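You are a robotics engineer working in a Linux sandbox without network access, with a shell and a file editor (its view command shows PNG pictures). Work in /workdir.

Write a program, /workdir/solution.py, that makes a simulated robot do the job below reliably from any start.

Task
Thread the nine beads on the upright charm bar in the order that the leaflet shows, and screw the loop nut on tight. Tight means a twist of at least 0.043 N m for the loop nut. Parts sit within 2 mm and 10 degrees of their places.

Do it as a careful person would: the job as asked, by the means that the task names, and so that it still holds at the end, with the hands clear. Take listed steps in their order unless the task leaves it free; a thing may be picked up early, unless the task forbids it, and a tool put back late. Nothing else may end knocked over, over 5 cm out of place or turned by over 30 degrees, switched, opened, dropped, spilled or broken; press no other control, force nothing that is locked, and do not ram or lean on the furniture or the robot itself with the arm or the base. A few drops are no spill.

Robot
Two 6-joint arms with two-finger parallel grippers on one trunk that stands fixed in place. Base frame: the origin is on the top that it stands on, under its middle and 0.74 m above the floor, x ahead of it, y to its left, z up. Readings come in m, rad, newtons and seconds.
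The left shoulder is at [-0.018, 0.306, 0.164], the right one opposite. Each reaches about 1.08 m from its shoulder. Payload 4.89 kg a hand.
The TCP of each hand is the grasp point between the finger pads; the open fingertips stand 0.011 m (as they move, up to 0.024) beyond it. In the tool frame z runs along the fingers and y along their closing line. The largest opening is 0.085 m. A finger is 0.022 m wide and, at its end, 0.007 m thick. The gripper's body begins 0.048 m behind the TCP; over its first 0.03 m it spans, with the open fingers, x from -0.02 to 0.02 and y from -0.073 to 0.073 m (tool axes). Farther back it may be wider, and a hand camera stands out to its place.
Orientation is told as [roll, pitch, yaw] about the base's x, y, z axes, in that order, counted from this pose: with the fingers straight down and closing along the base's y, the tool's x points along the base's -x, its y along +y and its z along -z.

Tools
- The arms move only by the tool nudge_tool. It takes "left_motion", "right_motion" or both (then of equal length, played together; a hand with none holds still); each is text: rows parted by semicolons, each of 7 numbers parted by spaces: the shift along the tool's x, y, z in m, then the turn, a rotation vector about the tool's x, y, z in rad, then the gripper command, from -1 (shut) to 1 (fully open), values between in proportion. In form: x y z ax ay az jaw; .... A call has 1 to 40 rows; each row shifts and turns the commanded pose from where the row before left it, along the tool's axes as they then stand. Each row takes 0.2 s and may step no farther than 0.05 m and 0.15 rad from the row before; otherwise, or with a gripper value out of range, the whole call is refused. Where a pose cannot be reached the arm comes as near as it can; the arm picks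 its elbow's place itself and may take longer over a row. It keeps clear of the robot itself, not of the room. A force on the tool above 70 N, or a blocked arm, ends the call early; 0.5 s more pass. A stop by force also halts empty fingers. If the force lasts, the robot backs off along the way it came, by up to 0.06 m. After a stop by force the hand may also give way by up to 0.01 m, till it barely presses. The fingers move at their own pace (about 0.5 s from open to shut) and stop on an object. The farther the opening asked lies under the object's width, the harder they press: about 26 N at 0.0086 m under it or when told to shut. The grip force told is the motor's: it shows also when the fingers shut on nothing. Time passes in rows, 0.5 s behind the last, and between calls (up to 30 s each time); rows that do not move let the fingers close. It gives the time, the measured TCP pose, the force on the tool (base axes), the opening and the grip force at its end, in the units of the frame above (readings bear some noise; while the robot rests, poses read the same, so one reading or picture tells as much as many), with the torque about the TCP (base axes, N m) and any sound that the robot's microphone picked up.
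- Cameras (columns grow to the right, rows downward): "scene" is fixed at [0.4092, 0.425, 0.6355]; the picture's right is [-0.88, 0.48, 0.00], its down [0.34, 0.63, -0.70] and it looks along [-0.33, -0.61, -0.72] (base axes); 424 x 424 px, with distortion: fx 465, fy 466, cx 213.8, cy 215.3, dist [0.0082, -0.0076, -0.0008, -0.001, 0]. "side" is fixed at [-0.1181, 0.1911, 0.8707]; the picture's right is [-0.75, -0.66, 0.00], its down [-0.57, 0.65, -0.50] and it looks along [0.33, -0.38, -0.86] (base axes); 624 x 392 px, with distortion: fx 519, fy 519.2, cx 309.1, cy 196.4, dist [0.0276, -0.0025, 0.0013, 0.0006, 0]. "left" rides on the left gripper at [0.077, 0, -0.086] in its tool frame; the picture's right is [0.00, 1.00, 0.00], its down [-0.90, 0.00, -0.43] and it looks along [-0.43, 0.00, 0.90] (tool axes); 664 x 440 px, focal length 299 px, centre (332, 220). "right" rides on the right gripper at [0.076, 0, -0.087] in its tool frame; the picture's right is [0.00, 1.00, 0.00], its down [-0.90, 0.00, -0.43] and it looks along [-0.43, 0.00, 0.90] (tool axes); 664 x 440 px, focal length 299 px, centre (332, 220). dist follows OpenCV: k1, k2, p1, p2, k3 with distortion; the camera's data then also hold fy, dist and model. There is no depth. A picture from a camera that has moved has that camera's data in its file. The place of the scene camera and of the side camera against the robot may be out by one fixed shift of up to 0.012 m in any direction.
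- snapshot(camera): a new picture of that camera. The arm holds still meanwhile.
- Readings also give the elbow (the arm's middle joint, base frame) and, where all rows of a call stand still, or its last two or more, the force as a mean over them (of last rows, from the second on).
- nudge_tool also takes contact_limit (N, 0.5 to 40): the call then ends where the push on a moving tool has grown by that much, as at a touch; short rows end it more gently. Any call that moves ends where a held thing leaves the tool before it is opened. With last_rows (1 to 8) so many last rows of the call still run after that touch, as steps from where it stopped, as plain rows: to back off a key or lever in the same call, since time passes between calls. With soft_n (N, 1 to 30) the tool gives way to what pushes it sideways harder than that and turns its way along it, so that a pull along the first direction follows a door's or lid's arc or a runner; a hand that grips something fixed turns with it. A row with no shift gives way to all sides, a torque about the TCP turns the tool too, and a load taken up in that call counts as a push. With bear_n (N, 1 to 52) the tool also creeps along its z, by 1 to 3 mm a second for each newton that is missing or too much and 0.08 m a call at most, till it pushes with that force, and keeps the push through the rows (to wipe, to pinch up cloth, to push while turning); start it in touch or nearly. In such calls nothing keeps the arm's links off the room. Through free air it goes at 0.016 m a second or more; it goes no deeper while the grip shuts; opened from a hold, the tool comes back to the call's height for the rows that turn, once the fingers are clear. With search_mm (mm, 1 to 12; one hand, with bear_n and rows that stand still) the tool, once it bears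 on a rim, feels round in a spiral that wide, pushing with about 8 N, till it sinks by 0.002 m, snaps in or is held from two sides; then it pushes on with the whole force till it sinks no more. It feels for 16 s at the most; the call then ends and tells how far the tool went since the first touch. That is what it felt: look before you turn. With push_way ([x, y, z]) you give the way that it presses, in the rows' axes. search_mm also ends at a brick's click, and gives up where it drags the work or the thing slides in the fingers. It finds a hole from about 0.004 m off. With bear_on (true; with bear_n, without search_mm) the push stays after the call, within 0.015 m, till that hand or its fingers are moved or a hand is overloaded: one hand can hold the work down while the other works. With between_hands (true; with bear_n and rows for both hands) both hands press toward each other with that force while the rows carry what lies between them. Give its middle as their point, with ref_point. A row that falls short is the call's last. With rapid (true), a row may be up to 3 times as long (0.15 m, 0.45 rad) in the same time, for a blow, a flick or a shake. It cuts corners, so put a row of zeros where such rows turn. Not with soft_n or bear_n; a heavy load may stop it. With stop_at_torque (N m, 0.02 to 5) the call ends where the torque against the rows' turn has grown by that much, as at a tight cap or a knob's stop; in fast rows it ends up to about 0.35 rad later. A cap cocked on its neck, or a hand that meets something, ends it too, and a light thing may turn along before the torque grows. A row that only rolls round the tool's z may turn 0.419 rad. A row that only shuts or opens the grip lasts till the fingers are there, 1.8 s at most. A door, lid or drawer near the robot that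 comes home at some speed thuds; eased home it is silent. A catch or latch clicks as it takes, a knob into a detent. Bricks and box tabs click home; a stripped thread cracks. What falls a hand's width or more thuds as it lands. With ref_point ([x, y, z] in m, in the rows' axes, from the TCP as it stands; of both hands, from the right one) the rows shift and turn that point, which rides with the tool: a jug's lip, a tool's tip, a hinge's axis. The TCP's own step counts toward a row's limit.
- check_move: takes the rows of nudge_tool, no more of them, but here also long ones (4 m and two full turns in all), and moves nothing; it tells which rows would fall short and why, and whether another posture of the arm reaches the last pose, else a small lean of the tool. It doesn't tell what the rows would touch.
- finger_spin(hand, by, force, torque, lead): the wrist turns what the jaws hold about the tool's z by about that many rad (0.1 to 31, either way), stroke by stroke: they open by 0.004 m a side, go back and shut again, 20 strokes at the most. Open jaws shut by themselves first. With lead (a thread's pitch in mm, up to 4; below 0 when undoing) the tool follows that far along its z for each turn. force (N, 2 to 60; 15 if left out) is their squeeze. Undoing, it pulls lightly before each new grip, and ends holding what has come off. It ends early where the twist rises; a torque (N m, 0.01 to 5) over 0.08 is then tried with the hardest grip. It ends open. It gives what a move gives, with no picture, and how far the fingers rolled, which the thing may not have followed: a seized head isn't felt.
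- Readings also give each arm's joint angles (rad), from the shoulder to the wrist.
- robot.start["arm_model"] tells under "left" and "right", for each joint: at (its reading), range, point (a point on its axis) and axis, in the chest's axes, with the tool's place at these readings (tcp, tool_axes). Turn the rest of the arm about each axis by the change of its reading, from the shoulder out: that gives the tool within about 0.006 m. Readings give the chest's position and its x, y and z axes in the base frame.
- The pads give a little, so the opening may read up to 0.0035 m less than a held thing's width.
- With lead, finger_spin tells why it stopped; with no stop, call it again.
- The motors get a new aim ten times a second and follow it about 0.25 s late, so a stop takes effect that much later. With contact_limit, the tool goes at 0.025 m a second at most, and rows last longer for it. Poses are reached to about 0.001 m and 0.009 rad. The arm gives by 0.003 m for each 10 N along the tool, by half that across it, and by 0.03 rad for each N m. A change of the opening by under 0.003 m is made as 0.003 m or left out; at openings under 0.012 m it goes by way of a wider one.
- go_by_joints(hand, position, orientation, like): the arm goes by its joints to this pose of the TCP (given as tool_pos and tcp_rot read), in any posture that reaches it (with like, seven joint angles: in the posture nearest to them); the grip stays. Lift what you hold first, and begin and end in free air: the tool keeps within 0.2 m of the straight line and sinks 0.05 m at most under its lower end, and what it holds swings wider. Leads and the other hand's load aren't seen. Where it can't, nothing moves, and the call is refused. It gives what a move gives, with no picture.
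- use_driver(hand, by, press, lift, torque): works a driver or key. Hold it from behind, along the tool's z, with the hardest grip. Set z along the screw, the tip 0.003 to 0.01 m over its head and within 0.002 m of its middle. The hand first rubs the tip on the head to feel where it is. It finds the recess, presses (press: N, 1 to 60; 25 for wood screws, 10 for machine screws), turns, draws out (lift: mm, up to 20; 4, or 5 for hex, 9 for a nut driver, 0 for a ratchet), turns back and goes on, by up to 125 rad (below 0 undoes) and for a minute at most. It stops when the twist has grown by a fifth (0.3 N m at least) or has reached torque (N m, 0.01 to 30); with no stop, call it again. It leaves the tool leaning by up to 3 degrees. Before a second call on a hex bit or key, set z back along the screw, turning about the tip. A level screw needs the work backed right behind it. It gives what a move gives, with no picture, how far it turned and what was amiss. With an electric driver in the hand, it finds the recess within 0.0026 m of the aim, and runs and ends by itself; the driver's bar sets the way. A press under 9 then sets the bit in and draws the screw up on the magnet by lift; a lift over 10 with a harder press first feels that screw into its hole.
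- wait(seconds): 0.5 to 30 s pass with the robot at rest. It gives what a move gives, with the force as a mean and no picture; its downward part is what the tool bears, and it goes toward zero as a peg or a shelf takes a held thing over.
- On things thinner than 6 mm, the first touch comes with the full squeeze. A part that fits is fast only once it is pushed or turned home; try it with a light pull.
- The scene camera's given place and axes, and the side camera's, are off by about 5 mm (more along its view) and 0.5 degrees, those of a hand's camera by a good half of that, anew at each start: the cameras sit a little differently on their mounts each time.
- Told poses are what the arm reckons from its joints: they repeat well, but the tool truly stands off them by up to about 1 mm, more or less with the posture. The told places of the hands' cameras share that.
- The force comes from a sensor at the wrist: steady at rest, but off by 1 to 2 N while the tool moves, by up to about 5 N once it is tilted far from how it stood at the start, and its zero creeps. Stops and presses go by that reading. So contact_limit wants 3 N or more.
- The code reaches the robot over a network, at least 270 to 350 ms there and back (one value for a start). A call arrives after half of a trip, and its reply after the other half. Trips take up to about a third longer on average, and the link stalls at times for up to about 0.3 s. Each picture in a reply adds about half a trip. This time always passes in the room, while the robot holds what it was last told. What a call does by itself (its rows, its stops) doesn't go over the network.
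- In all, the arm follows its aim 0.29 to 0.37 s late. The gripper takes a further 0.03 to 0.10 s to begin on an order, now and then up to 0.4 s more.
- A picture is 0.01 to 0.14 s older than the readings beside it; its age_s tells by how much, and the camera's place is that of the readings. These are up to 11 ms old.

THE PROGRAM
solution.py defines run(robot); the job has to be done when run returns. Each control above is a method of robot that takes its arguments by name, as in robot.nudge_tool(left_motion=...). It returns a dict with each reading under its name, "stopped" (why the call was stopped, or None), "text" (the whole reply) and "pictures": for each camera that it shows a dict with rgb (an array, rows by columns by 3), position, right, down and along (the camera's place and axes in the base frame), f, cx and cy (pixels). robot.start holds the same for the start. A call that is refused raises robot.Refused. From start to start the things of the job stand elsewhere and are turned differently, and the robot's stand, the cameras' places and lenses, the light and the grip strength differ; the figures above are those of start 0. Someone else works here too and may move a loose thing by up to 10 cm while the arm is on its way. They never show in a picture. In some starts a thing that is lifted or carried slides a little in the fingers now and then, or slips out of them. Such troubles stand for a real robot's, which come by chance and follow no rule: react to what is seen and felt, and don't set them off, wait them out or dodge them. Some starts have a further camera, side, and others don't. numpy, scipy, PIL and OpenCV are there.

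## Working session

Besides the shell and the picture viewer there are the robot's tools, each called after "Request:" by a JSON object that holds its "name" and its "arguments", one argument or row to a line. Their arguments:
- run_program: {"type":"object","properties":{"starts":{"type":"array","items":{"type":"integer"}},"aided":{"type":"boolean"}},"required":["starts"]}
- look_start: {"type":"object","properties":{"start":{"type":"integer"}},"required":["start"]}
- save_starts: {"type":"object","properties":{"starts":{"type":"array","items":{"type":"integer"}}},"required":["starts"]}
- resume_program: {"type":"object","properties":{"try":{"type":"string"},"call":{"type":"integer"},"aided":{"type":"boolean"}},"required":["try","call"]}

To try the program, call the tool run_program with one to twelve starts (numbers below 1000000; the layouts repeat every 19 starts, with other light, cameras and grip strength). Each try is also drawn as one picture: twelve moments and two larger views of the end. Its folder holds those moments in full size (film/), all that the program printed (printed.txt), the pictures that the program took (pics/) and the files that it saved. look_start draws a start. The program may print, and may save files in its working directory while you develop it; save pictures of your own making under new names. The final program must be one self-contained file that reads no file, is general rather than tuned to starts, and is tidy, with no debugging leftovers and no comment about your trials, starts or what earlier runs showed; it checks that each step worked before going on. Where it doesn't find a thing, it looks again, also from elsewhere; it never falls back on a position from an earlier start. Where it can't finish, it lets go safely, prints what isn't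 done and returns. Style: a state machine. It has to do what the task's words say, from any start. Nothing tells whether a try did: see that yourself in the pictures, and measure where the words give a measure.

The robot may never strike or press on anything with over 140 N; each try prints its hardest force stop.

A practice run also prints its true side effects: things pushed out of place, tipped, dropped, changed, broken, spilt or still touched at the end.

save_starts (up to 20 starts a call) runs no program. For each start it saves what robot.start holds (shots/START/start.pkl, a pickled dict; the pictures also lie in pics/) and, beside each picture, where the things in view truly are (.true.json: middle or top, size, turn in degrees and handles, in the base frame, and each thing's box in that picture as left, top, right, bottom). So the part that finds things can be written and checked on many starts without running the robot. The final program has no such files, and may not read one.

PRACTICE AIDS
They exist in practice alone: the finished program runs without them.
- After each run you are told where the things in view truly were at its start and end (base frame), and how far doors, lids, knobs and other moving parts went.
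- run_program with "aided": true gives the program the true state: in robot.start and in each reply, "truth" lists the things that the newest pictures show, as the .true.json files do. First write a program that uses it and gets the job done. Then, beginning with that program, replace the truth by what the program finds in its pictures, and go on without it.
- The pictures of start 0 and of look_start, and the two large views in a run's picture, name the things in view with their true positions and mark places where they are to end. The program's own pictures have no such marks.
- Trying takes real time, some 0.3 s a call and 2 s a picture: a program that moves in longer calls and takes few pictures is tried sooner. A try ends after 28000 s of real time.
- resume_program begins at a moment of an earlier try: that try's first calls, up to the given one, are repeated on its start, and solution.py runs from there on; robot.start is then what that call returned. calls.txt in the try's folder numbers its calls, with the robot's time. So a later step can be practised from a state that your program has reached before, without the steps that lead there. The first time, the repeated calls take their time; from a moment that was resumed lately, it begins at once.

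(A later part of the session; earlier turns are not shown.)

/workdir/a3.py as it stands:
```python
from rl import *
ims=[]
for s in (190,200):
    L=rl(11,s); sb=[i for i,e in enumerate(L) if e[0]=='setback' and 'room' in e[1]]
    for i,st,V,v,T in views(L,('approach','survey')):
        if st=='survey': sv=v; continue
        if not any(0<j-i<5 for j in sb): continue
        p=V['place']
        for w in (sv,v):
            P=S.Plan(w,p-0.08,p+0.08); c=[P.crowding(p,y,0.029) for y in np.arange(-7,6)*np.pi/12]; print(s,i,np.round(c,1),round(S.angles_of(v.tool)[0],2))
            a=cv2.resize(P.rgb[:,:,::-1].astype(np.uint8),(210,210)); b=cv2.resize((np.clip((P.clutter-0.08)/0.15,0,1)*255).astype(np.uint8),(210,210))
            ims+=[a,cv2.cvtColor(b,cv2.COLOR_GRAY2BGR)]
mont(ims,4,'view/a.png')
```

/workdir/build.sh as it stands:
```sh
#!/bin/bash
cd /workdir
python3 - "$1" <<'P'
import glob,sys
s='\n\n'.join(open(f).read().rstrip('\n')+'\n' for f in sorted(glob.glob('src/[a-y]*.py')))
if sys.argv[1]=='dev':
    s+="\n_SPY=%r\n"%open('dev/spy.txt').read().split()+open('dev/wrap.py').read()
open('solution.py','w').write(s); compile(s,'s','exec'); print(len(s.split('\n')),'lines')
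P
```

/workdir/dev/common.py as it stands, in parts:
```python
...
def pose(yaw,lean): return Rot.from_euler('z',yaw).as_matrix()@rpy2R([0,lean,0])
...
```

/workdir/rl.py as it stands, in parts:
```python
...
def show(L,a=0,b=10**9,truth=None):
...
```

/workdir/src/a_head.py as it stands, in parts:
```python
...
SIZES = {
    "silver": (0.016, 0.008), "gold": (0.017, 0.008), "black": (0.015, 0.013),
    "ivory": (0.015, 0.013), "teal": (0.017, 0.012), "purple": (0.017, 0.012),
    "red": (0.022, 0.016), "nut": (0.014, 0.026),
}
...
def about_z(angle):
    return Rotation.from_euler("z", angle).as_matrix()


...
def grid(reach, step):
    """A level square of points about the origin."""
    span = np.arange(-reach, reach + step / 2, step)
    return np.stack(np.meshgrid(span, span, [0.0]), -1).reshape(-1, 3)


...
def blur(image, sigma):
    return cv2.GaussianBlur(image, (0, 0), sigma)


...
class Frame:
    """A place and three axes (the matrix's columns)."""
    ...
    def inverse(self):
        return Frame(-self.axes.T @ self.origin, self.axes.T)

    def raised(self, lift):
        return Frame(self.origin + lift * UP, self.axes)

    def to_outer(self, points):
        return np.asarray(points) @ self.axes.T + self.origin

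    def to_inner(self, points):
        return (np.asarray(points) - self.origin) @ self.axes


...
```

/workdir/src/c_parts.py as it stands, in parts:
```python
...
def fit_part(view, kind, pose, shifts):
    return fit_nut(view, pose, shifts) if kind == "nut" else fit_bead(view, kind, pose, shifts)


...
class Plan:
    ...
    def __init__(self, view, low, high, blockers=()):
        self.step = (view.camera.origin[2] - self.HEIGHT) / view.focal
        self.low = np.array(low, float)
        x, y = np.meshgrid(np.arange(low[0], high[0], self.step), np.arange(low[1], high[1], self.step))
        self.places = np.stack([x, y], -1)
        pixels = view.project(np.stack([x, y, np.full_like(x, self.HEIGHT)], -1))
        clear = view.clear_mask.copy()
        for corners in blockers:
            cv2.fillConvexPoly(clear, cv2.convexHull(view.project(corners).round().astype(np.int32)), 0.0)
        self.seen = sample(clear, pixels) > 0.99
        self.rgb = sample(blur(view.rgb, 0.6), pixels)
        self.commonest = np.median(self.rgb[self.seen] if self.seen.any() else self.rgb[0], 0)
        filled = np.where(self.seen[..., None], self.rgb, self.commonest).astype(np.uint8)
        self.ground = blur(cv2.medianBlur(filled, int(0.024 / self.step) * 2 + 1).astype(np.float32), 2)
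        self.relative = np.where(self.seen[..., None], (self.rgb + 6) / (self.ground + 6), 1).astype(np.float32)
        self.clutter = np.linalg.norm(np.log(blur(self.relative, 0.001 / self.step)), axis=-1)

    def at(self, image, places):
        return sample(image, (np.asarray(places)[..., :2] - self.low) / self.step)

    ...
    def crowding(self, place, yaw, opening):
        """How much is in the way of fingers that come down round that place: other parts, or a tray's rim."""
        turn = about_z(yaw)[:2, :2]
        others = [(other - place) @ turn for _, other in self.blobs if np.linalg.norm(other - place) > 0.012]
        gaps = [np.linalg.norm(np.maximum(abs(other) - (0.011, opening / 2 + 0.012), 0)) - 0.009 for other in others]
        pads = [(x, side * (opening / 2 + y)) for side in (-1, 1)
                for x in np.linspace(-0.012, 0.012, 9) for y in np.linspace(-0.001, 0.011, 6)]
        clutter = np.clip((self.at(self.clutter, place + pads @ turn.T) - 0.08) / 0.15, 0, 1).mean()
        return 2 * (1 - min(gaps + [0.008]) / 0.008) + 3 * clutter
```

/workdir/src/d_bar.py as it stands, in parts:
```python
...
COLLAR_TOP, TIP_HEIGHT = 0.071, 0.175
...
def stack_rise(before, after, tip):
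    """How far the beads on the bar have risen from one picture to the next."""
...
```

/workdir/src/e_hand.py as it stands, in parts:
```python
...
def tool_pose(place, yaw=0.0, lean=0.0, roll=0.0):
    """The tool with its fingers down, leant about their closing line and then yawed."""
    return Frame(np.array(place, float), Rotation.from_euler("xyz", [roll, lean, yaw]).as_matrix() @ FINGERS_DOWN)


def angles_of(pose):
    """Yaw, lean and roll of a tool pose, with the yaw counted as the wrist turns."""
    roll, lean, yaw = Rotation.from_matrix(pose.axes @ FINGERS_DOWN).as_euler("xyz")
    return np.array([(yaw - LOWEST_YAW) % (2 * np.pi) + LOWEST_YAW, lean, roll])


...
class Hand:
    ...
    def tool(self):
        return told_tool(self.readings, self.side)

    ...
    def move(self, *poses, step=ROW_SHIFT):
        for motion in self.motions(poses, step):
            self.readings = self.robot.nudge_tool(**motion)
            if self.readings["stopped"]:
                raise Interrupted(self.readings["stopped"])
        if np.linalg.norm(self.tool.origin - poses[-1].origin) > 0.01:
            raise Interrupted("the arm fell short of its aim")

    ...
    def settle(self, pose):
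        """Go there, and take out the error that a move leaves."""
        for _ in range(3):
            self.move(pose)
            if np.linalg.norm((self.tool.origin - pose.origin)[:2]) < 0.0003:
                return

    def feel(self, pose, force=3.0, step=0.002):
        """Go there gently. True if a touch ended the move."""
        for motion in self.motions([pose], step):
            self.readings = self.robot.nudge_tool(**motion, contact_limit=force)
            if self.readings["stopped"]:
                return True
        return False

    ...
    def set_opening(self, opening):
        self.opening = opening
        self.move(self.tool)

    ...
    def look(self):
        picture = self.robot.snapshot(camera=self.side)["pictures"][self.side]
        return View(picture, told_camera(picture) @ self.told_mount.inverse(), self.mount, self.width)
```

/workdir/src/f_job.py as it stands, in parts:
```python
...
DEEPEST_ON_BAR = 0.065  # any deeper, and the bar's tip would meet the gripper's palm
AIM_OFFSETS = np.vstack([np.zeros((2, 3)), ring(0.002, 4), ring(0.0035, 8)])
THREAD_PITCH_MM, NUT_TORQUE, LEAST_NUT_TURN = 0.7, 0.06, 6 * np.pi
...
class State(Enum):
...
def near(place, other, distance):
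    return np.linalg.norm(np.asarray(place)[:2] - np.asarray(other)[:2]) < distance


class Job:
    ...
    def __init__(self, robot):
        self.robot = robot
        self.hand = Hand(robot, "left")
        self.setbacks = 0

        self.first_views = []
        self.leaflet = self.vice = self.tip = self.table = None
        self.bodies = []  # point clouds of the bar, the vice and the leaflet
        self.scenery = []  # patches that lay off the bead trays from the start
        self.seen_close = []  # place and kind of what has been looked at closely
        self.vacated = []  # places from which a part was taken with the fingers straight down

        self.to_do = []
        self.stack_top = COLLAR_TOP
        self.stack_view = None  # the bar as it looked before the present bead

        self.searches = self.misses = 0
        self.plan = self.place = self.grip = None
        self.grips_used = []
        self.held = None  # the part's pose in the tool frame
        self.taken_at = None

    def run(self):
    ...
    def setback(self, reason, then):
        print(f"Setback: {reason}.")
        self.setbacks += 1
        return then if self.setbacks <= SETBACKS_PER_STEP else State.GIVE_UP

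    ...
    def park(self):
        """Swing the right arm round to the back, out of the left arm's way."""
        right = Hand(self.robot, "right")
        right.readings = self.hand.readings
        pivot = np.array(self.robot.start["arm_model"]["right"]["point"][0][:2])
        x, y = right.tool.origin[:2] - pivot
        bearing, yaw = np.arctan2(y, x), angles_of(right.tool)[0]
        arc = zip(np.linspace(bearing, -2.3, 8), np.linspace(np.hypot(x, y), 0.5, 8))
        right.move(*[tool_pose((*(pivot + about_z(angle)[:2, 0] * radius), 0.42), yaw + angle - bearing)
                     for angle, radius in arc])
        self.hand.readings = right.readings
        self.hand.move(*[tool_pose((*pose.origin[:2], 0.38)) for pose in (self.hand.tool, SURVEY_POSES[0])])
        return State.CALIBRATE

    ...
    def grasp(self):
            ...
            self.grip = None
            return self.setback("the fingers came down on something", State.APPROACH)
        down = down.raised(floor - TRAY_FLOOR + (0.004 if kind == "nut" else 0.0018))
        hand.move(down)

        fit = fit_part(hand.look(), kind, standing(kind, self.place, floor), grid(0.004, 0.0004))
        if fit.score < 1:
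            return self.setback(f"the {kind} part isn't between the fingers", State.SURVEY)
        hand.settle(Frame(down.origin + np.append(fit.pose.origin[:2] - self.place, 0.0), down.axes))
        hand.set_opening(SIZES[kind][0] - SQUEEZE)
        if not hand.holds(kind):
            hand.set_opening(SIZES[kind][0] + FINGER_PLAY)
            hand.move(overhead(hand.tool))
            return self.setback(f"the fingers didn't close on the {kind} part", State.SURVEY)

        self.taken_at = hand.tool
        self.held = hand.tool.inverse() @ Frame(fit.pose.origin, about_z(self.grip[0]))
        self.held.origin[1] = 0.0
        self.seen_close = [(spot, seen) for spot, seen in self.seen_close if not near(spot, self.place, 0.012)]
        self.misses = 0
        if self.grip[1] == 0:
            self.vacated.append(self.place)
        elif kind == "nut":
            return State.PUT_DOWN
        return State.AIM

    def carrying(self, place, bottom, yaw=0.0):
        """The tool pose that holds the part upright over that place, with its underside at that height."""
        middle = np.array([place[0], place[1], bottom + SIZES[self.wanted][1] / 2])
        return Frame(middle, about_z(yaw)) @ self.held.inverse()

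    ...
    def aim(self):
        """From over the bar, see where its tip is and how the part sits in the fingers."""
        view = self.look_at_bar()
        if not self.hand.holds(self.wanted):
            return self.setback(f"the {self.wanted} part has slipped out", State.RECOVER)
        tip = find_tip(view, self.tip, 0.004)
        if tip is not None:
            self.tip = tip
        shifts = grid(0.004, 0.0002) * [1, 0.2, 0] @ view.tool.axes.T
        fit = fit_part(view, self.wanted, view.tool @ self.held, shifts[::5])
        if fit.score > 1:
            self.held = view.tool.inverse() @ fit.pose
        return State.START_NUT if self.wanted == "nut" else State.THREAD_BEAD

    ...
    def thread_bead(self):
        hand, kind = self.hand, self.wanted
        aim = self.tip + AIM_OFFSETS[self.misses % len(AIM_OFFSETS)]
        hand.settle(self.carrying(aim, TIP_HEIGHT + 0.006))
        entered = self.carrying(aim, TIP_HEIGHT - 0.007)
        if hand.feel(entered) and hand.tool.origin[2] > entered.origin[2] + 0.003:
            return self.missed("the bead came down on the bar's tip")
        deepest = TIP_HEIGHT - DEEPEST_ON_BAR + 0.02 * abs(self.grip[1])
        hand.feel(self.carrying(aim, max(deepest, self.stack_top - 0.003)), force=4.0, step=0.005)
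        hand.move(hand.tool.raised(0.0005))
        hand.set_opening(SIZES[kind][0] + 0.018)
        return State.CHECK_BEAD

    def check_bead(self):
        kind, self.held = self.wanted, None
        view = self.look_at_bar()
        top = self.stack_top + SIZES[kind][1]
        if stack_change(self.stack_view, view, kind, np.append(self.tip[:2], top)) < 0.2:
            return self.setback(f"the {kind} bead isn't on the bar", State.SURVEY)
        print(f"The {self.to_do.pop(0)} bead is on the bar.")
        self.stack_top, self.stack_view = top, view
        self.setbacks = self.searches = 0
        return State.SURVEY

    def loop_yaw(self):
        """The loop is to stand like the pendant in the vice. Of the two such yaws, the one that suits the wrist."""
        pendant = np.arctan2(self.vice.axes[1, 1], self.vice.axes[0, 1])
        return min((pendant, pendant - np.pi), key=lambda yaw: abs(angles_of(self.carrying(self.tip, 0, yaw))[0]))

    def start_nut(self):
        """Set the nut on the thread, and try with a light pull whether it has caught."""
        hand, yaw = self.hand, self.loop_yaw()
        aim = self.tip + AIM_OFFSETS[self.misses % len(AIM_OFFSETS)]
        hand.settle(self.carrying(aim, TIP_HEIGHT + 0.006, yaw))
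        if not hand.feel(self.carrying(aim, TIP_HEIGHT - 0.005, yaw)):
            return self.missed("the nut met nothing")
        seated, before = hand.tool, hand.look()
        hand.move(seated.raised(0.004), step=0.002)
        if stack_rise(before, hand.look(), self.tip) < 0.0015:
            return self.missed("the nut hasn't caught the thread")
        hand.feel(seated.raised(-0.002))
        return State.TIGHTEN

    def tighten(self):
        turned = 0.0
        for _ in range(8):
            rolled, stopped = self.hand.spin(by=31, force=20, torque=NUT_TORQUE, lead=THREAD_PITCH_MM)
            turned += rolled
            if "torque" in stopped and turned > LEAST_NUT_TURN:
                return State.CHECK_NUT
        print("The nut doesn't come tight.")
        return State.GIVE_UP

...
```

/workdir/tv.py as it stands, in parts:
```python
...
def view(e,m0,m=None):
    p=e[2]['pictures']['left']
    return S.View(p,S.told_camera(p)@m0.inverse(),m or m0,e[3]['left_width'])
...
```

View /workdir/view/a.png

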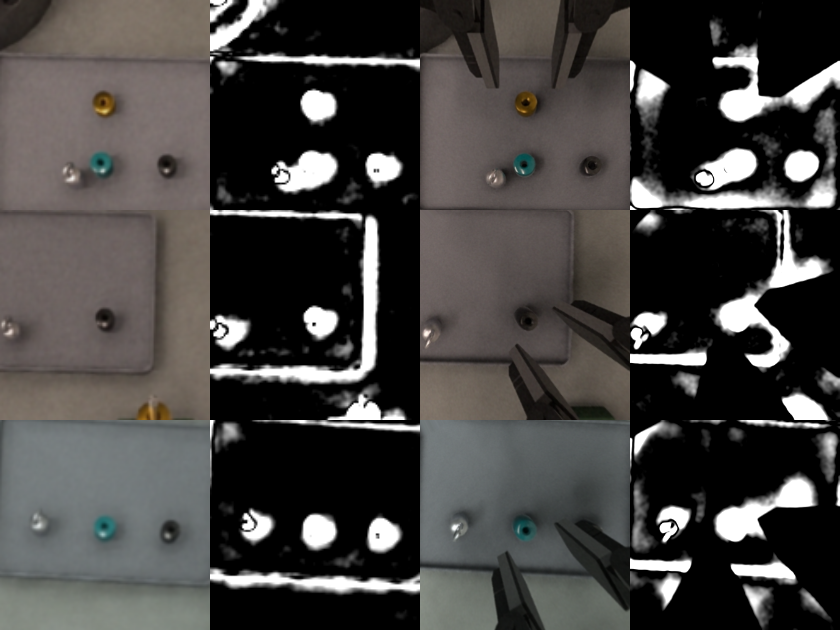

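```bash
cd /workdir && python3 - <<'E'
p='src/c_parts.py'; s=open(p).read()
s=s.replace('''        self.clutter = np.linalg.norm(np.log(blur(self.relative, 0.001 / self.step)), axis=-1)
''','''        fine, coarse = (blur(np.log(self.rgb + 6), width / self.step) for width in (0.0008, 0.002))
        self.edges = np.linalg.norm(fine - coarse, axis=-1) * self.seen
''')
s=s.replace("clutter = np.clip((self.at(self.clutter, place + pads @ turn.T) - 0.08) / 0.15, 0, 1).mean()","clutter = np.clip((self.at(self.edges, place + pads @ turn.T) - 0.03) / 0.03, 0, 1).mean()")
open(p,'w').write(s)

p='src/e_hand.py'; s=open(p).read()
s=s.replace('''        for _ in range(3):
            self.move(pose)
            if np.linalg.norm((self.tool.origin - pose.origin)[:2]) < 0.0003:
                return
''','''        for _ in range(2):
            if np.linalg.norm((self.tool.origin - pose.origin)) > 0.0007:
                self.move(pose)
''')
s=s.replace('''        """Go there, and take out the error that a move leaves."""
        for _ in range(2):
            if np.linalg.norm((self.tool.origin - pose.origin)) > 0.0007:
                self.move(pose)
''','''        """Go there, and take out the error that a long move leaves."""
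        self.move(pose)
        if np.linalg.norm((self.tool.origin - pose.origin)[:2]) > 0.0008:
            self.move(pose)
''')
open(p,'w').write(s)

p='src/f_job.py'; s=open(p).read()
s=s.replace('''        bearing, yaw = np.arctan2(y, x), angles_of(right.tool)[0]
        arc = zip(np.linspace(bearing, -2.3, 8), np.linspace(np.hypot(x, y), 0.5, 8))
        right.move(*[tool_pose((*(pivot + about_z(angle)[:2, 0] * radius), 0.42), yaw + angle - bearing)
                     for angle, radius in arc])
''','''        arc = np.linspace((np.arctan2(y, x), np.hypot(x, y), angles_of(right.tool)[0]), (-2.3, 0.5, -1.0), 8)
        right.move(*[tool_pose((*(pivot + about_z(bearing)[:2, 0] * radius), 0.42), yaw)
                     for bearing, radius, yaw in arc])
''')
s=s.replace('''        hand.settle(Frame(down.origin + np.append(fit.pose.origin[:2] - self.place, 0.0), down.axes))
''','''        if not near(fit.pose.origin, self.place, 0.001):
            hand.move(Frame(down.origin + np.append(fit.pose.origin[:2] - self.place, 0.0), down.axes))
''')
s=s.replace('''        self.held = hand.tool.inverse() @ Frame(fit.pose.origin, about_z(self.grip[0]))
''','''        self.held = hand.tool.inverse() @ (fit.pose if kind == "nut" else Frame(fit.pose.origin, about_z(self.grip[0])))
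''')
a=s.index("        shifts = grid(0.004, 0.0002)"); b=s.index("        deepest = TIP_HEIGHT")
s=s[:a]+'''        across = np.cross(self.sight(), (0, 1, 0))
        shifts = [slide * across + (0, aside, 0) for slide in np.arange(-0.008, 0.008, 0.0002) for aside in (-4e-4, 4e-4)]
        fit = fit_part(view, self.wanted, view.tool @ self.held, shifts @ view.tool.axes.T)
        seen = view.tool.to_inner(fit.pose.origin)
        if fit.score > 1 and np.linalg.norm(seen - self.held.origin) > 0.0012:
            self.held.origin = seen * [1, 0, 1]
        return State.START_NUT if self.wanted == "nut" else State.THREAD_BEAD

    def sight(self):
        """The camera's line of sight to the held part, in the tool frame. A slide along it doesn't show."""
        line = self.held.origin - self.hand.mount.origin
        return line / np.linalg.norm(line)

    def lower_onto_tip(self, yaw=0.0):
        """Bring the part down on the bar. False if the tip stops it, which also tells how it has slid."""
        self.aimed_at = self.tip + AIM_OFFSETS[self.misses % len(AIM_OFFSETS)]
        self.hand.settle(self.carrying(self.aimed_at, TIP_HEIGHT + 0.015, yaw))
        self.hand.feel(self.carrying(self.aimed_at, TIP_HEIGHT - 0.011, yaw))
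        depth = self.carrying(self.aimed_at, TIP_HEIGHT, yaw).origin[2] - self.hand.tool.origin[2]
        if depth > 0.009:
            return True
        if abs(depth) > 0.0015:
            self.held.origin = self.held.origin + self.sight() * depth / (self.hand.tool.axes @ self.sight())[2]
        return False

    def missed(self, reason):
        self.misses += 1
        return self.setback(reason, State.AIM)

    def thread_bead(self):
        hand, kind = self.hand, self.wanted
        if not self.lower_onto_tip():
            return self.missed("the bead came down on the bar's tip")
'''+s[b:]
s=s.replace("hand.feel(self.carrying(aim, max(deepest, self.stack_top - 0.003)), force=4.0, step=0.005)","hand.feel(self.carrying(self.aimed_at, max(deepest, self.stack_top - 0.003)), force=4.0, step=0.005)")
a=s.index("        hand, yaw = self.hand, self.loop_yaw()"); b=s.index("    def tighten")
s=s[:a]+'''        hand, yaw = self.hand, self.loop_yaw()
        if self.lower_onto_tip(yaw):
            return self.missed("the nut met nothing")
        seated, before = hand.tool, hand.look()
        hand.move(seated.raised(0.004), step=0.002)
        if stack_rise(before, hand.look(), self.tip) < 0.0015:
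            return self.missed("the nut hasn't caught the thread")
        hand.feel(seated.raised(-0.002))
        proper = tool_pose((*hand.tool.to_outer(self.held.origin)[:2], TIP_HEIGHT + 0.0265), angles_of(hand.tool)[0])
        if np.linalg.norm(proper.origin - hand.tool.origin) > 0.0015:
            hand.set_opening(SIZES["nut"][0] + 0.008)
            hand.settle(proper)
        return State.TIGHTEN

'''+s[b:]
s=s.replace("        self.taken_at = None\n","        self.taken_at = self.aimed_at = None\n")
s=s.replace("np.append(self.tip[:2], top)) < 0.2:","np.append(self.tip[:2], top)) < 0.27:")
s=s.replace("AIM_OFFSETS = np.vstack([np.zeros((2, 3))","AIM_OFFSETS = np.vstack([np.zeros((3, 3))")
open(p,'w').write(s)
E
sed -i 's/(P.clutter-0.08)\/0.15/(P.edges-0.03)\/0.03/' a3.py; python3 a3.py; ./build.sh dev
```

```text
190 172 [0.  0.  0.1 0.1 0.1 0.7 1.1 0.6 0.7 1.  0.  0.  0. ] -1.57
190 172 [0.1 0.1 0.2 0.1 0.1 0.7 0.6 0.3 0.8 0.6 0.1 0.1 0.1] -1.57
190 362 [0.  0.  0.  0.1 0.1 0.1 0.2 0.2 0.2 0.1 0.1 0.  0. ] 0.79
190 362 [0.  0.  0.  0.1 0.1 0.1 0.1 0.1 0.1 0.  0.  0.  0. ] 0.79
200 157 [0.  0.  0.  0.  0.1 0.1 0.1 0.1 0.  0.  0.  0.  0. ] 1.05
200 157 [0.  0.  0.  0.  0.  0.1 0.1 0.1 0.2 0.2 0.  0.  0. ] 1.05
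1091 lines
```

View /workdir/view/a.png

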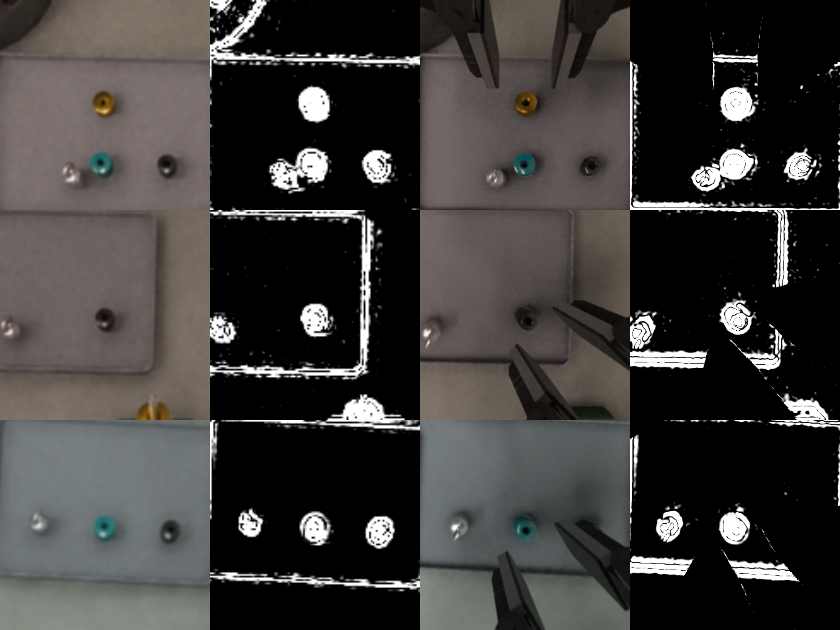

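Request:
{"name": "run_program", "arguments": {
  "starts": [190,202,192,194,195,198,205,207],
  "aided": true
}}

```text
start 190: the program ran to its end; ended at 571 s after 368 calls; force stops 0; side effects: none; picture: runs/012_start190/film.png
truly, at the start (base frame, m): ribbed bead middle [0.235, 0.038, 0.008], turned -92.0 degrees; barrel bead middle [0.122, -0.305, 0.011], turned -89.0 degrees; ring bead middle [0.283, -0.012, 0.008], turned -92.0 degrees; barrel bead middle [0.171, -0.256, 0.01], turned -89.0 degrees; drum bead middle [0.185, 0.04, 0.012], turned -92.0 degrees; barrel bead middle [0.183, -0.008, 0.01], turned -92.0 degrees; ring bead middle [0.172, -0.304, 0.008], turned -89.0 degrees; barrel bead middle [0.221, -0.255, 0.011], turned -89.0 degrees; ribbed bead middle [0.222, -0.303, 0.008], turned -89.0 degrees; loop nut middle [0.121, -0.257, 0.017], turned -64.0 degrees; charm leaflet middle [0.488, -0.127, 0.133], turned -91.0 degrees; charm bar middle [0.26, -0.142, 0.094], turned -90.0 degrees; spare bead middle [0.285, 0.036, 0.011], turned -92.0 degrees; spare bead middle [0.233, -0.01, 0.01], turned -92.0 degrees; bead tray middle [0.234, 0.014, 0.005], turned -92.0 degrees; square stone middle [0.325, 0.135, 0.01], turned -117.0 degrees
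truly, at the end (base frame, m): ribbed bead middle [0.259, -0.145, 0.164], turned -92.0 degrees; barrel bead middle [0.26, -0.142, 0.085], turned -15.0 degrees; ring bead middle [0.259, -0.144, 0.143], turned -92.0 degrees; barrel bead middle [0.26, -0.143, 0.106], turned -123.0 degrees; drum bead middle [0.26, -0.143, 0.119], turned -123.0 degrees; barrel bead middle [0.259, -0.144, 0.133], turned -92.0 degrees; ring bead middle [0.26, -0.142, 0.096], turned -89.0 degrees; barrel bead middle [0.259, -0.145, 0.154], turned -89.0 degrees; ribbed bead middle [0.26, -0.141, 0.075], turned -43.0 degrees; loop nut middle [0.26, -0.145, 0.183], turned -82.0 degrees; charm bar middle [0.26, -0.142, 0.094], turned -89.0 degrees; charm leaflet middle [0.488, -0.127, 0.133], turned -91.0 degrees; spare bead middle [0.233, -0.01, 0.01], turned -92.0 degrees; bead tray middle [0.234, 0.014, 0.005], turned -92.0 degrees; bead tray middle [0.172, -0.281, 0.005], turned -89.0 degrees; spare bead middle [0.285, 0.036, 0.011], turned -92.0 degrees
The leaflet shows: silver, black, gold, teal, red, teal, gold, black, silver
Setback: that is nut, not silver.
The silver bead is on the bar.
Setback: the fingers need more room.
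Setback: the fingers need more room.
The black bead is on the bar.
The gold bead is on the bar.
The teal bead is on the bar.
Setback: the fingers need more room.
The red bead is on the bar.
The teal bead is on the bar.
The gold bead is on the bar.
The black bead is on the bar.
The silver bead is on the bar.
The nut is tight, with its loop 12 degrees off the pendant.

start 202: the program ran to its end; ended at 772 s after 334 calls; force stops 0; side effects: none; picture: runs/012_start202/film.png
truly, at the start (base frame, m): ribbed bead middle [0.193, 0.111, 0.008], turned -86.0 degrees; barrel bead middle [0.189, -0.203, 0.011], turned -103.0 degrees; ring bead middle [0.247, 0.067, 0.008], turned -86.0 degrees; barrel bead middle [0.248, -0.168, 0.01], turned -103.0 degrees; drum bead middle [0.143, 0.107, 0.012], turned -86.0 degrees; barrel bead middle [0.147, 0.059, 0.01], turned -86.0 degrees; ring bead middle [0.238, -0.214, 0.008], turned -103.0 degrees; barrel bead middle [0.297, -0.179, 0.011], turned -103.0 degrees; ribbed bead middle [0.286, -0.225, 0.008], turned -103.0 degrees; loop nut middle [0.199, -0.157, 0.017], turned -78.0 degrees; charm leaflet middle [0.522, -0.063, 0.133], turned -79.0 degrees; charm bar middle [0.26, -0.042, 0.094], turned -90.0 degrees; square stone middle [0.325, 0.235, 0.01], turned -117.0 degrees; spare bead middle [0.243, 0.115, 0.011], turned -86.0 degrees; drop stone middle [0.276, 0.236, 0.01], turned -66.0 degrees; spare stone middle [0.328, 0.286, 0.01], turned -70.0 degrees
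truly, at the end (base frame, m): ribbed bead middle [0.26, -0.042, 0.075], turned -35.0 degrees; barrel bead middle [0.26, -0.042, 0.085], turned -102.0 degrees; ring bead middle [0.26, -0.044, 0.143], turned -85.0 degrees; barrel bead middle [0.26, -0.044, 0.133], turned -102.0 degrees; drum bead middle [0.26, -0.043, 0.119], turned -23.0 degrees; barrel bead middle [0.26, -0.043, 0.106], turned -19.0 degrees; ring bead middle [0.26, -0.043, 0.096], turned -124.0 degrees; barrel bead middle [0.26, -0.044, 0.154], turned -131.0 degrees; ribbed bead middle [0.26, -0.045, 0.164], turned -102.0 degrees; loop nut middle [0.26, -0.045, 0.183], turned -93.0 degrees; square stone middle [0.225, 0.235, 0.01], turned -81.0 degrees; drop stone middle [0.276, 0.236, 0.01], turned -66.0 degrees; drop stone middle [0.226, 0.284, 0.01], turned -106.0 degrees; spare bead middle [0.243, 0.115, 0.011], turned -86.0 degrees; drop stone middle [0.276, 0.286, 0.01], turned -62.0 degrees; stone tray middle [0.275, 0.26, 0.005], turned -90.0 degrees
The leaflet shows: silver, black, gold, teal, red, teal, gold, black, silver
The silver bead is on the bar.
Setback: the black part isn't where it was seen.
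Setback: that is red, not black.
The black bead is on the bar.
The gold bead is on the bar.
The teal bead is on the bar.
The red bead is on the bar.
The teal bead is on the bar.
The gold bead is on the bar.
Setback: the black part isn't where it was seen.
The black bead is on the bar.
Setback: that is nut, not silver.
Setback: that is ivory, not silver.
The silver bead is on the bar.
Setback: the nut isn't on the bar.
Setback: no nut part in view.
Setback: no nut part in view.
Setback: the nut part isn't where it was seen.
Setback: no nut part in view.
Setback: the nut part isn't where it was seen.
Setback: that is ivory, not nut.
Setback: the nut part isn't where it was seen.
Setback: the nut part isn't where it was seen.
Setback: the nut part isn't where it was seen.
Setback: the nut part isn't where it was seen.
Setback: no nut part in view.
Setback: no nut part in view.
Setback: the nut part isn't where it was seen.
Setback: the nut part isn't where it was seen.
Setback: the nut part isn't where it was seen.
Setback: the nut part isn't where it was seen.
Setback: the nut part isn't where it was seen.
Setback: no nut part in view.
Setback: that is ivory, not nut.
Setback: the nut part isn't where it was seen.
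Not done: nut

start 192: the program ran to its end; ended at 572 s after 268 calls; force stops 0; side effects: none; picture: runs/012_start192/film.png
truly, at the start (base frame, m): ribbed bead middle [0.311, 0.03, 0.008], turned -93.0 degrees; barrel bead middle [0.174, -0.314, 0.011], turned -80.0 degrees; ring bead middle [0.358, -0.021, 0.008], turned -93.0 degrees; barrel bead middle [0.215, -0.259, 0.01], turned -80.0 degrees; drum bead middle [0.261, 0.033, 0.012], turned -93.0 degrees; barrel bead middle [0.258, -0.015, 0.01], turned -93.0 degrees; ring bead middle [0.223, -0.306, 0.008], turned -80.0 degrees; barrel bead middle [0.265, -0.25, 0.011], turned -80.0 degrees; ribbed bead middle [0.273, -0.298, 0.008], turned -80.0 degrees; loop nut middle [0.166, -0.267, 0.017], turned -55.0 degrees; charm leaflet middle [0.555, -0.191, 0.133], turned -80.0 degrees; spare bead middle [0.361, 0.027, 0.011], turned -93.0 degrees; square stone middle [0.375, 0.135, 0.01], turned -117.0 degrees; charm bar middle [0.31, -0.142, 0.094], turned -90.0 degrees; spare bead middle [0.308, -0.018, 0.01], turned -93.0 degrees; bead tray middle [0.31, 0.006, 0.005], turned -93.0 degrees
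truly, at the end (base frame, m): ribbed bead middle [0.31, -0.144, 0.164], turned -87.0 degrees; barrel bead middle [0.31, -0.142, 0.085], turned -75.0 degrees; ring bead middle [0.31, -0.144, 0.143], turned -88.0 degrees; barrel bead middle [0.31, -0.142, 0.106], turned -102.0 degrees; drum bead middle [0.311, -0.143, 0.119], turned -140.0 degrees; barrel bead middle [0.31, -0.143, 0.133], turned -89.0 degrees; ring bead middle [0.31, -0.142, 0.096], turned -97.0 degrees; barrel bead middle [0.31, -0.144, 0.154], turned -73.0 degrees; ribbed bead middle [0.31, -0.141, 0.075], turned -35.0 degrees; loop nut middle [0.31, -0.144, 0.183], turned -81.0 degrees; charm bar middle [0.31, -0.142, 0.094], turned -89.0 degrees; spare bead middle [0.308, -0.018, 0.01], turned -93.0 degrees; bead tray middle [0.31, 0.006, 0.005], turned -93.0 degrees; charm leaflet middle [0.555, -0.191, 0.133], turned -80.0 degrees; spare bead middle [0.361, 0.027, 0.011], turned -93.0 degrees; bead tray middle [0.219, -0.282, 0.005], turned -80.0 degrees
The leaflet shows: silver, black, gold, teal, red, teal, gold, black, silver
Setback: that is nut, not silver.
The silver bead is on the bar.
The black bead is on the bar.
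The gold bead is on the bar.
The teal bead is on the bar.
The red bead is on the bar.
The teal bead is on the bar.
The gold bead is on the bar.
The black bead is on the bar.
The silver bead is on the bar.
Setback: the nut isn't on the bar.
Setback: the arm fell short of its aim.
Setback: the arm fell short of its aim.
Setback: the arm fell short of its aim.
Setback: the arm fell short of its aim.
Setback: the arm fell short of its aim.
Setback: the arm fell short of its aim.
Setback: the arm fell short of its aim.
Setback: the arm fell short of its aim.
Setback: the arm fell short of its aim.
Setback: the arm fell short of its aim.
Setback: the arm fell short of its aim.
Setback: the arm fell short of its aim.
Setback: the arm fell short of its aim.
Setback: the arm fell short of its aim.
Setback: the arm fell short of its aim.
Setback: the arm fell short of its aim.
Setback: the arm fell short of its aim.
Setback: the arm fell short of its aim.
Setback: the arm fell short of its aim.
Setback: the arm fell short of its aim.
Not done: nut

start 194: the program ran to its end; ended at 275 s after 168 calls; force stops 0; side effects: none; picture: runs/012_start194/film.png
truly, at the start (base frame, m): ribbed bead middle [0.223, 0.077, 0.008], turned -94.0 degrees; barrel bead middle [0.219, -0.253, 0.011], turned -83.0 degrees; ring bead middle [0.269, 0.025, 0.008], turned -94.0 degrees; barrel bead middle [0.263, -0.199, 0.01], turned -83.0 degrees; drum bead middle [0.173, 0.08, 0.012], turned -94.0 degrees; barrel bead middle [0.17, 0.033, 0.01], turned -94.0 degrees; ring bead middle [0.269, -0.247, 0.008], turned -83.0 degrees; barrel bead middle [0.313, -0.193, 0.011], turned -83.0 degrees; ribbed bead middle [0.318, -0.241, 0.008], turned -83.0 degrees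; loop nut middle [0.213, -0.205, 0.017], turned -58.0 degrees; charm leaflet middle [0.529, -0.152, 0.133], turned -103.0 degrees
truly, at the end (base frame, m): ribbed bead middle [0.238, -0.128, 0.016], turned -169.0 degrees; barrel bead middle [0.219, -0.253, 0.011], turned -83.0 degrees; ring bead middle [0.269, 0.025, 0.008], turned -94.0 degrees; barrel bead middle [0.263, -0.199, 0.01], turned -83.0 degrees; drum bead middle [0.173, 0.08, 0.012], turned -94.0 degrees; barrel bead middle [0.17, 0.033, 0.01], turned -94.0 degrees; ring bead middle [0.269, -0.247, 0.008], turned -83.0 degrees; barrel bead middle [0.313, -0.193, 0.011], turned -83.0 degrees; ribbed bead middle [0.06, -0.031, 0.004], turned -85.0 degrees; loop nut middle [0.213, -0.205, 0.017], turned -58.0 degrees; spare stone middle [0.328, 0.236, 0.01], turned -70.0 degrees; collar leaflet middle [0.509, 0.395, 0.133], turned -90.0 degrees; square stone middle [0.325, 0.185, 0.01], turned -117.0 degrees; drop stone middle [0.276, 0.237, 0.01], turned -62.0 degrees; drop stone middle [0.276, 0.186, 0.01], turned -66.0 degrees; stone tray middle [0.275, 0.21, 0.005], turned -90.0 degrees
The leaflet shows: silver, black, gold, teal, red, teal, gold, black, silver
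Setback: that is nut, not silver.
Setback: the bead came down on the bar's tip.
Setback: the silver bead isn't on the bar.
Setback: that is ivory, not silver.
Setback: the bead came down on the bar's tip.
Setback: the silver bead isn't on the bar.
Setback: the silver part isn't where it was seen.
Setback: no silver part in view.
Setback: no silver part in view.
Setback: no silver part in view.
Setback: that is nut, not silver.
Setback: that is nothing of the kit, not silver.
Setback: the silver part isn't where it was seen.
Setback: that is purple, not silver.
Setback: that is ivory, not silver.
Setback: the silver part isn't where it was seen.
Setback: the silver part isn't where it was seen.
Setback: the silver part isn't where it was seen.
Setback: the silver part isn't where it was seen.
Setback: no way to get at the silver part.
Setback: that is nothing of the kit, not silver.
Not done: silver, black, gold, teal, red, teal, gold, black, silver, nut

start 195: the program ran to its end; ended at 570 s after 234 calls; force stops 0; side effects: none; picture: runs/012_start195/film.png
truly, at the start (base frame, m): ribbed bead middle [0.25, 0.117, 0.008], turned -97.0 degrees; barrel bead middle [0.237, -0.242, 0.011], turned -82.0 degrees; ring bead middle [0.294, 0.064, 0.008], turned -97.0 degrees; barrel bead middle [0.279, -0.187, 0.01], turned -82.0 degrees; drum bead middle [0.2, 0.123, 0.012], turned -97.0 degrees; barrel bead middle [0.195, 0.075, 0.01], turned -97.0 degrees; ring bead middle [0.286, -0.234, 0.008], turned -82.0 degrees; barrel bead middle [0.329, -0.18, 0.011], turned -82.0 degrees; ribbed bead middle [0.336, -0.227, 0.008], turned -82.0 degrees; loop nut middle [0.23, -0.194, 0.017], turned -57.0 degrees; charm leaflet middle [0.508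, -0.018, 0.133], turned -95.0 degrees; collar leaflet middle [0.509, 0.445, 0.133], turned -90.0 degrees; square stone middle [0.325, 0.235, 0.01], turned -117.0 degrees; spare bead middle [0.3, 0.111, 0.011], turned -97.0 degrees; drop stone middle [0.276, 0.236, 0.01], turned -66.0 degrees
truly, at the end (base frame, m): ribbed bead middle [0.261, -0.041, 0.075], turned -147.0 degrees; barrel bead middle [0.26, -0.042, 0.085], turned -155.0 degrees; ring bead middle [0.26, -0.044, 0.143], turned -109.0 degrees; barrel bead middle [0.26, -0.043, 0.133], turned -80.0 degrees; drum bead middle [0.26, -0.043, 0.119], turned -37.0 degrees; barrel bead middle [0.26, -0.042, 0.106], turned -33.0 degrees; ring bead middle [0.26, -0.042, 0.096], turned -54.0 degrees; barrel bead middle [0.26, -0.044, 0.154], turned -51.0 degrees; ribbed bead middle [0.26, -0.045, 0.164], turned -74.0 degrees; loop nut middle [0.26, -0.046, 0.183], turned -84.0 degrees; charm bar middle [0.26, -0.042, 0.094], turned -89.0 degrees; spare bead middle [0.245, 0.069, 0.01], turned -97.0 degrees; charm leaflet middle [0.508, -0.018, 0.133], turned -95.0 degrees; bead tray middle [0.247, 0.093, 0.005], turned -97.0 degrees; spare bead middle [0.3, 0.111, 0.011], turned -97.0 degrees; bead tray middle [0.283, -0.211, 0.005], turned -82.0 degrees
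The leaflet shows: silver, black, gold, teal, red, teal, gold, black, silver
Setback: the silver part isn't where it was seen.
Setback: that is nut, not silver.
The silver bead is on the bar.
Setback: the black part isn't where it was seen.
The black bead is on the bar.
The gold bead is on the bar.
The teal bead is on the bar.
The red bead is on the bar.
The teal bead is on the bar.
The gold bead is on the bar.
The black bead is on the bar.
Setback: that is ivory, not silver.
The silver bead is on the bar.
The nut is tight, with its loop 7 degrees off the pendant.

start 198: the program ran to its end; ended at 770 s after 322 calls; force stops 0; side effects: none; picture: runs/012_start198/film.png
truly, at the start (base frame, m): ribbed bead middle [0.279, 0.067, 0.008], turned -71.0 degrees; barrel bead middle [0.168, -0.262, 0.011], turned -81.0 degrees; ring bead middle [0.342, 0.038, 0.008], turned -71.0 degrees; barrel bead middle [0.209, -0.206, 0.01], turned -81.0 degrees; drum bead middle [0.232, 0.05, 0.012], turned -71.0 degrees; barrel bead middle [0.247, 0.005, 0.01], turned -71.0 degrees; ring bead middle [0.217, -0.254, 0.008], turned -81.0 degrees; barrel bead middle [0.259, -0.198, 0.011], turned -81.0 degrees; ribbed bead middle [0.266, -0.246, 0.008], turned -81.0 degrees; loop nut middle [0.16, -0.214, 0.017], turned -56.0 degrees; charm leaflet middle [0.566, -0.065, 0.133], turned -84.0 degrees; square stone middle [0.375, 0.185, 0.01], turned -117.0 degrees; spare bead middle [0.326, 0.083, 0.011], turned -71.0 degrees; charm bar middle [0.31, -0.092, 0.094], turned -90.0 degrees; spare stone middle [0.378, 0.236, 0.01], turned -70.0 degrees; collar leaflet middle [0.559, 0.395, 0.133], turned -90.0 degrees
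truly, at the end (base frame, m): ribbed bead middle [0.311, -0.093, 0.164], turned -70.0 degrees; barrel bead middle [0.31, -0.092, 0.085], turned -136.0 degrees; ring bead middle [0.31, -0.093, 0.143], turned -70.0 degrees; barrel bead middle [0.31, -0.092, 0.106], turned -104.0 degrees; drum bead middle [0.31, -0.093, 0.119], turned -24.0 degrees; barrel bead middle [0.31, -0.093, 0.133], turned -72.0 degrees; ring bead middle [0.311, -0.092, 0.096], turned -99.0 degrees; barrel bead middle [0.31, -0.093, 0.154], turned -80.0 degrees; ribbed bead middle [0.31, -0.092, 0.075], turned -32.0 degrees; loop nut middle [0.31, -0.094, 0.183], turned -81.0 degrees; collar leaflet middle [0.566, 0.397, 0.133], turned -89.0 degrees; spare stone middle [0.378, 0.236, 0.01], turned -70.0 degrees; square stone middle [0.375, 0.185, 0.01], turned -117.0 degrees; drop stone middle [0.326, 0.237, 0.01], turned -62.0 degrees; drop stone middle [0.326, 0.186, 0.01], turned -66.0 degrees; stone tray middle [0.325, 0.21, 0.005], turned -90.0 degrees
The leaflet shows: silver, black, gold, teal, red, teal, gold, black, silver
Setback: that is nut, not silver.
The silver bead is on the bar.
The black bead is on the bar.
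The gold bead is on the bar.
The teal bead is on the bar.
The red bead is on the bar.
Setback: the teal part isn't where it was seen.
The teal bead is on the bar.
The gold bead is on the bar.
The black bead is on the bar.
The silver bead is on the bar.
Setback: the nut isn't on the bar.
Setback: that is ivory, not nut.
Setback: no nut part in view.
Setback: the fingers came down on something.
Setback: the fingers need more room.
Setback: the nut part isn't where it was seen.
Setback: that is nothing of the kit, not nut.
Setback: no nut part in view.
Setback: no nut part in view.
Setback: that is ivory, not nut.
Setback: the fingers came down on something.
Setback: that is nothing of the kit, not nut.
Setback: something tall stands there.
Setback: the nut part isn't where it was seen.
Setback: that is nothing of the kit, not nut.
Setback: the fingers came down on something.
Setback: that is nothing of the kit, not nut.
Setback: no nut part in view.
Setback: the nut part isn't where it was seen.
Setback: no nut part in view.
Setback: that is nothing of the kit, not nut.
Not done: nut

start 205: the program ran to its end; ended at 515 s after 224 calls; force stops 0; side effects: none; picture: runs/012_start205/film.png
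truly, at the start (base frame, m): ribbed bead middle [0.26, 0.12, 0.008], turned -96.0 degrees; barrel bead middle [0.168, -0.2, 0.011], turned -91.0 degrees; ring bead middle [0.305, 0.067, 0.008], turned -96.0 degrees; barrel bead middle [0.219, -0.153, 0.01], turned -91.0 degrees; drum bead middle [0.21, 0.125, 0.012], turned -96.0 degrees; barrel bead middle [0.205, 0.078, 0.01], turned -96.0 degrees; ring bead middle [0.218, -0.201, 0.008], turned -91.0 degrees; barrel bead middle [0.269, -0.154, 0.011], turned -91.0 degrees; ribbed bead middle [0.268, -0.202, 0.008], turned -91.0 degrees; loop nut middle [0.169, -0.152, 0.017], turned -66.0 degrees; charm leaflet middle [0.547, -0.099, 0.133], turned -88.0 degrees; collar leaflet middle [0.509, 0.445, 0.133], turned -90.0 degrees; charm bar middle [0.26, -0.042, 0.094], turned -90.0 degrees; square stone middle [0.325, 0.235, 0.01], turned -117.0 degrees; spare stone middle [0.328, 0.286, 0.01], turned -70.0 degrees; bead tray middle [0.218, -0.177, 0.005], turned -91.0 degrees
truly, at the end (base frame, m): ribbed bead middle [0.26, -0.042, 0.075], turned -101.0 degrees; barrel bead middle [0.26, -0.042, 0.085], turned -91.0 degrees; ring bead middle [0.26, -0.045, 0.143], turned -95.0 degrees; barrel bead middle [0.26, -0.045, 0.133], turned -90.0 degrees; drum bead middle [0.26, -0.044, 0.119], turned -110.0 degrees; barrel bead middle [0.261, -0.043, 0.105], turned -33.0 degrees; ring bead middle [0.26, -0.043, 0.096], turned -49.0 degrees; barrel bead middle [0.26, -0.045, 0.154], turned -92.0 degrees; ribbed bead middle [0.26, -0.046, 0.164], turned -88.0 degrees; loop nut middle [0.26, -0.046, 0.183], turned -81.0 degrees; charm bar middle [0.26, -0.042, 0.094], turned -89.0 degrees; spare bead middle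 [0.255, 0.072, 0.01], turned -96.0 degrees; bead tray middle [0.218, -0.177, 0.005], turned -91.0 degrees; bead tray middle [0.257, 0.096, 0.005], turned -96.0 degrees; spare bead middle [0.31, 0.115, 0.011], turned -96.0 degrees; charm leaflet middle [0.547, -0.099, 0.133], turned -88.0 degrees
The leaflet shows: silver, black, gold, teal, red, teal, gold, black, silver
Setback: that is nut, not silver.
The silver bead is on the bar.
The black bead is on the bar.
The gold bead is on the bar.
The teal bead is on the bar.
Setback: the fingers need more room.
The red bead is on the bar.
The teal bead is on the bar.
The gold bead is on the bar.
The black bead is on the bar.
The silver bead is on the bar.
The nut is tight, with its loop 12 degrees off the pendant.

start 207: the program ran to its end; ended at 573 s after 246 calls; force stops 0; side effects: none; picture: runs/012_start207/film.png
truly, at the start (base frame, m): ribbed bead middle [0.231, 0.115, 0.008], turned -73.0 degrees; barrel bead middle [0.206, -0.242, 0.011], turned -68.0 degrees; ring bead middle [0.293, 0.084, 0.008], turned -73.0 degrees; barrel bead middle [0.234, -0.178, 0.01], turned -68.0 degrees; drum bead middle [0.183, 0.1, 0.012], turned -73.0 degrees; barrel bead middle [0.197, 0.055, 0.01], turned -73.0 degrees; ring bead middle [0.252, -0.223, 0.008], turned -68.0 degrees; barrel bead middle [0.28, -0.159, 0.011], turned -68.0 degrees; ribbed bead middle [0.298, -0.204, 0.008], turned -68.0 degrees; loop nut middle [0.187, -0.197, 0.017], turned -43.0 degrees; charm leaflet middle [0.521, -0.108, 0.133], turned -98.0 degrees; collar leaflet middle [0.509, 0.445, 0.133], turned -90.0 degrees; bead tray middle [0.243, -0.201, 0.005], turned -68.0 degrees; charm bar middle [0.26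, -0.042, 0.094], turned -90.0 degrees; square stone middle [0.325, 0.235, 0.01], turned -117.0 degrees; spare stone middle [0.328, 0.286, 0.01], turned -70.0 degrees
truly, at the end (base frame, m): ribbed bead middle [0.261, -0.041, 0.075], turned -71.0 degrees; barrel bead middle [0.26, -0.041, 0.085], turned -49.0 degrees; ring bead middle [0.261, -0.041, 0.143], turned -68.0 degrees; barrel bead middle [0.261, -0.042, 0.133], turned -65.0 degrees; drum bead middle [0.26, -0.041, 0.12], turned -91.0 degrees; barrel bead middle [0.26, -0.041, 0.106], turned -8.0 degrees; ring bead middle [0.26, -0.041, 0.096], turned -53.0 degrees; barrel bead middle [0.26, -0.041, 0.154], turned -30.0 degrees; ribbed bead middle [0.261, -0.041, 0.164], turned -45.0 degrees; loop nut middle [0.26, -0.042, 0.183], turned -83.0 degrees; charm bar middle [0.26, -0.041, 0.094], turned -88.0 degrees; spare bead middle [0.245, 0.07, 0.01], turned -73.0 degrees; bead tray middle [0.238, 0.092, 0.005], turned -73.0 degrees; spare bead middle [0.278, 0.13, 0.011], turned -73.0 degrees; charm leaflet middle [0.521, -0.108, 0.133], turned -98.0 degrees; bead tray middle [0.243, -0.201, 0.005], turned -68.0 degrees
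The leaflet shows: silver, black, gold, teal, red, teal, gold, black, silver
Setback: that is nut, not silver.
The silver bead is on the bar.
Setback: the fingers need more room.
The black bead is on the bar.
The gold bead is on the bar.
The teal bead is on the bar.
Setback: the fingers need more room.
The red bead is on the bar.
The teal bead is on the bar.
The gold bead is on the bar.
The black bead is on the bar.
Setback: that is ivory, not silver.
The silver bead is on the bar.
Setback: the nut hasn't caught the thread.
The nut is tight, with its loop 9 degrees off the pendant.
```

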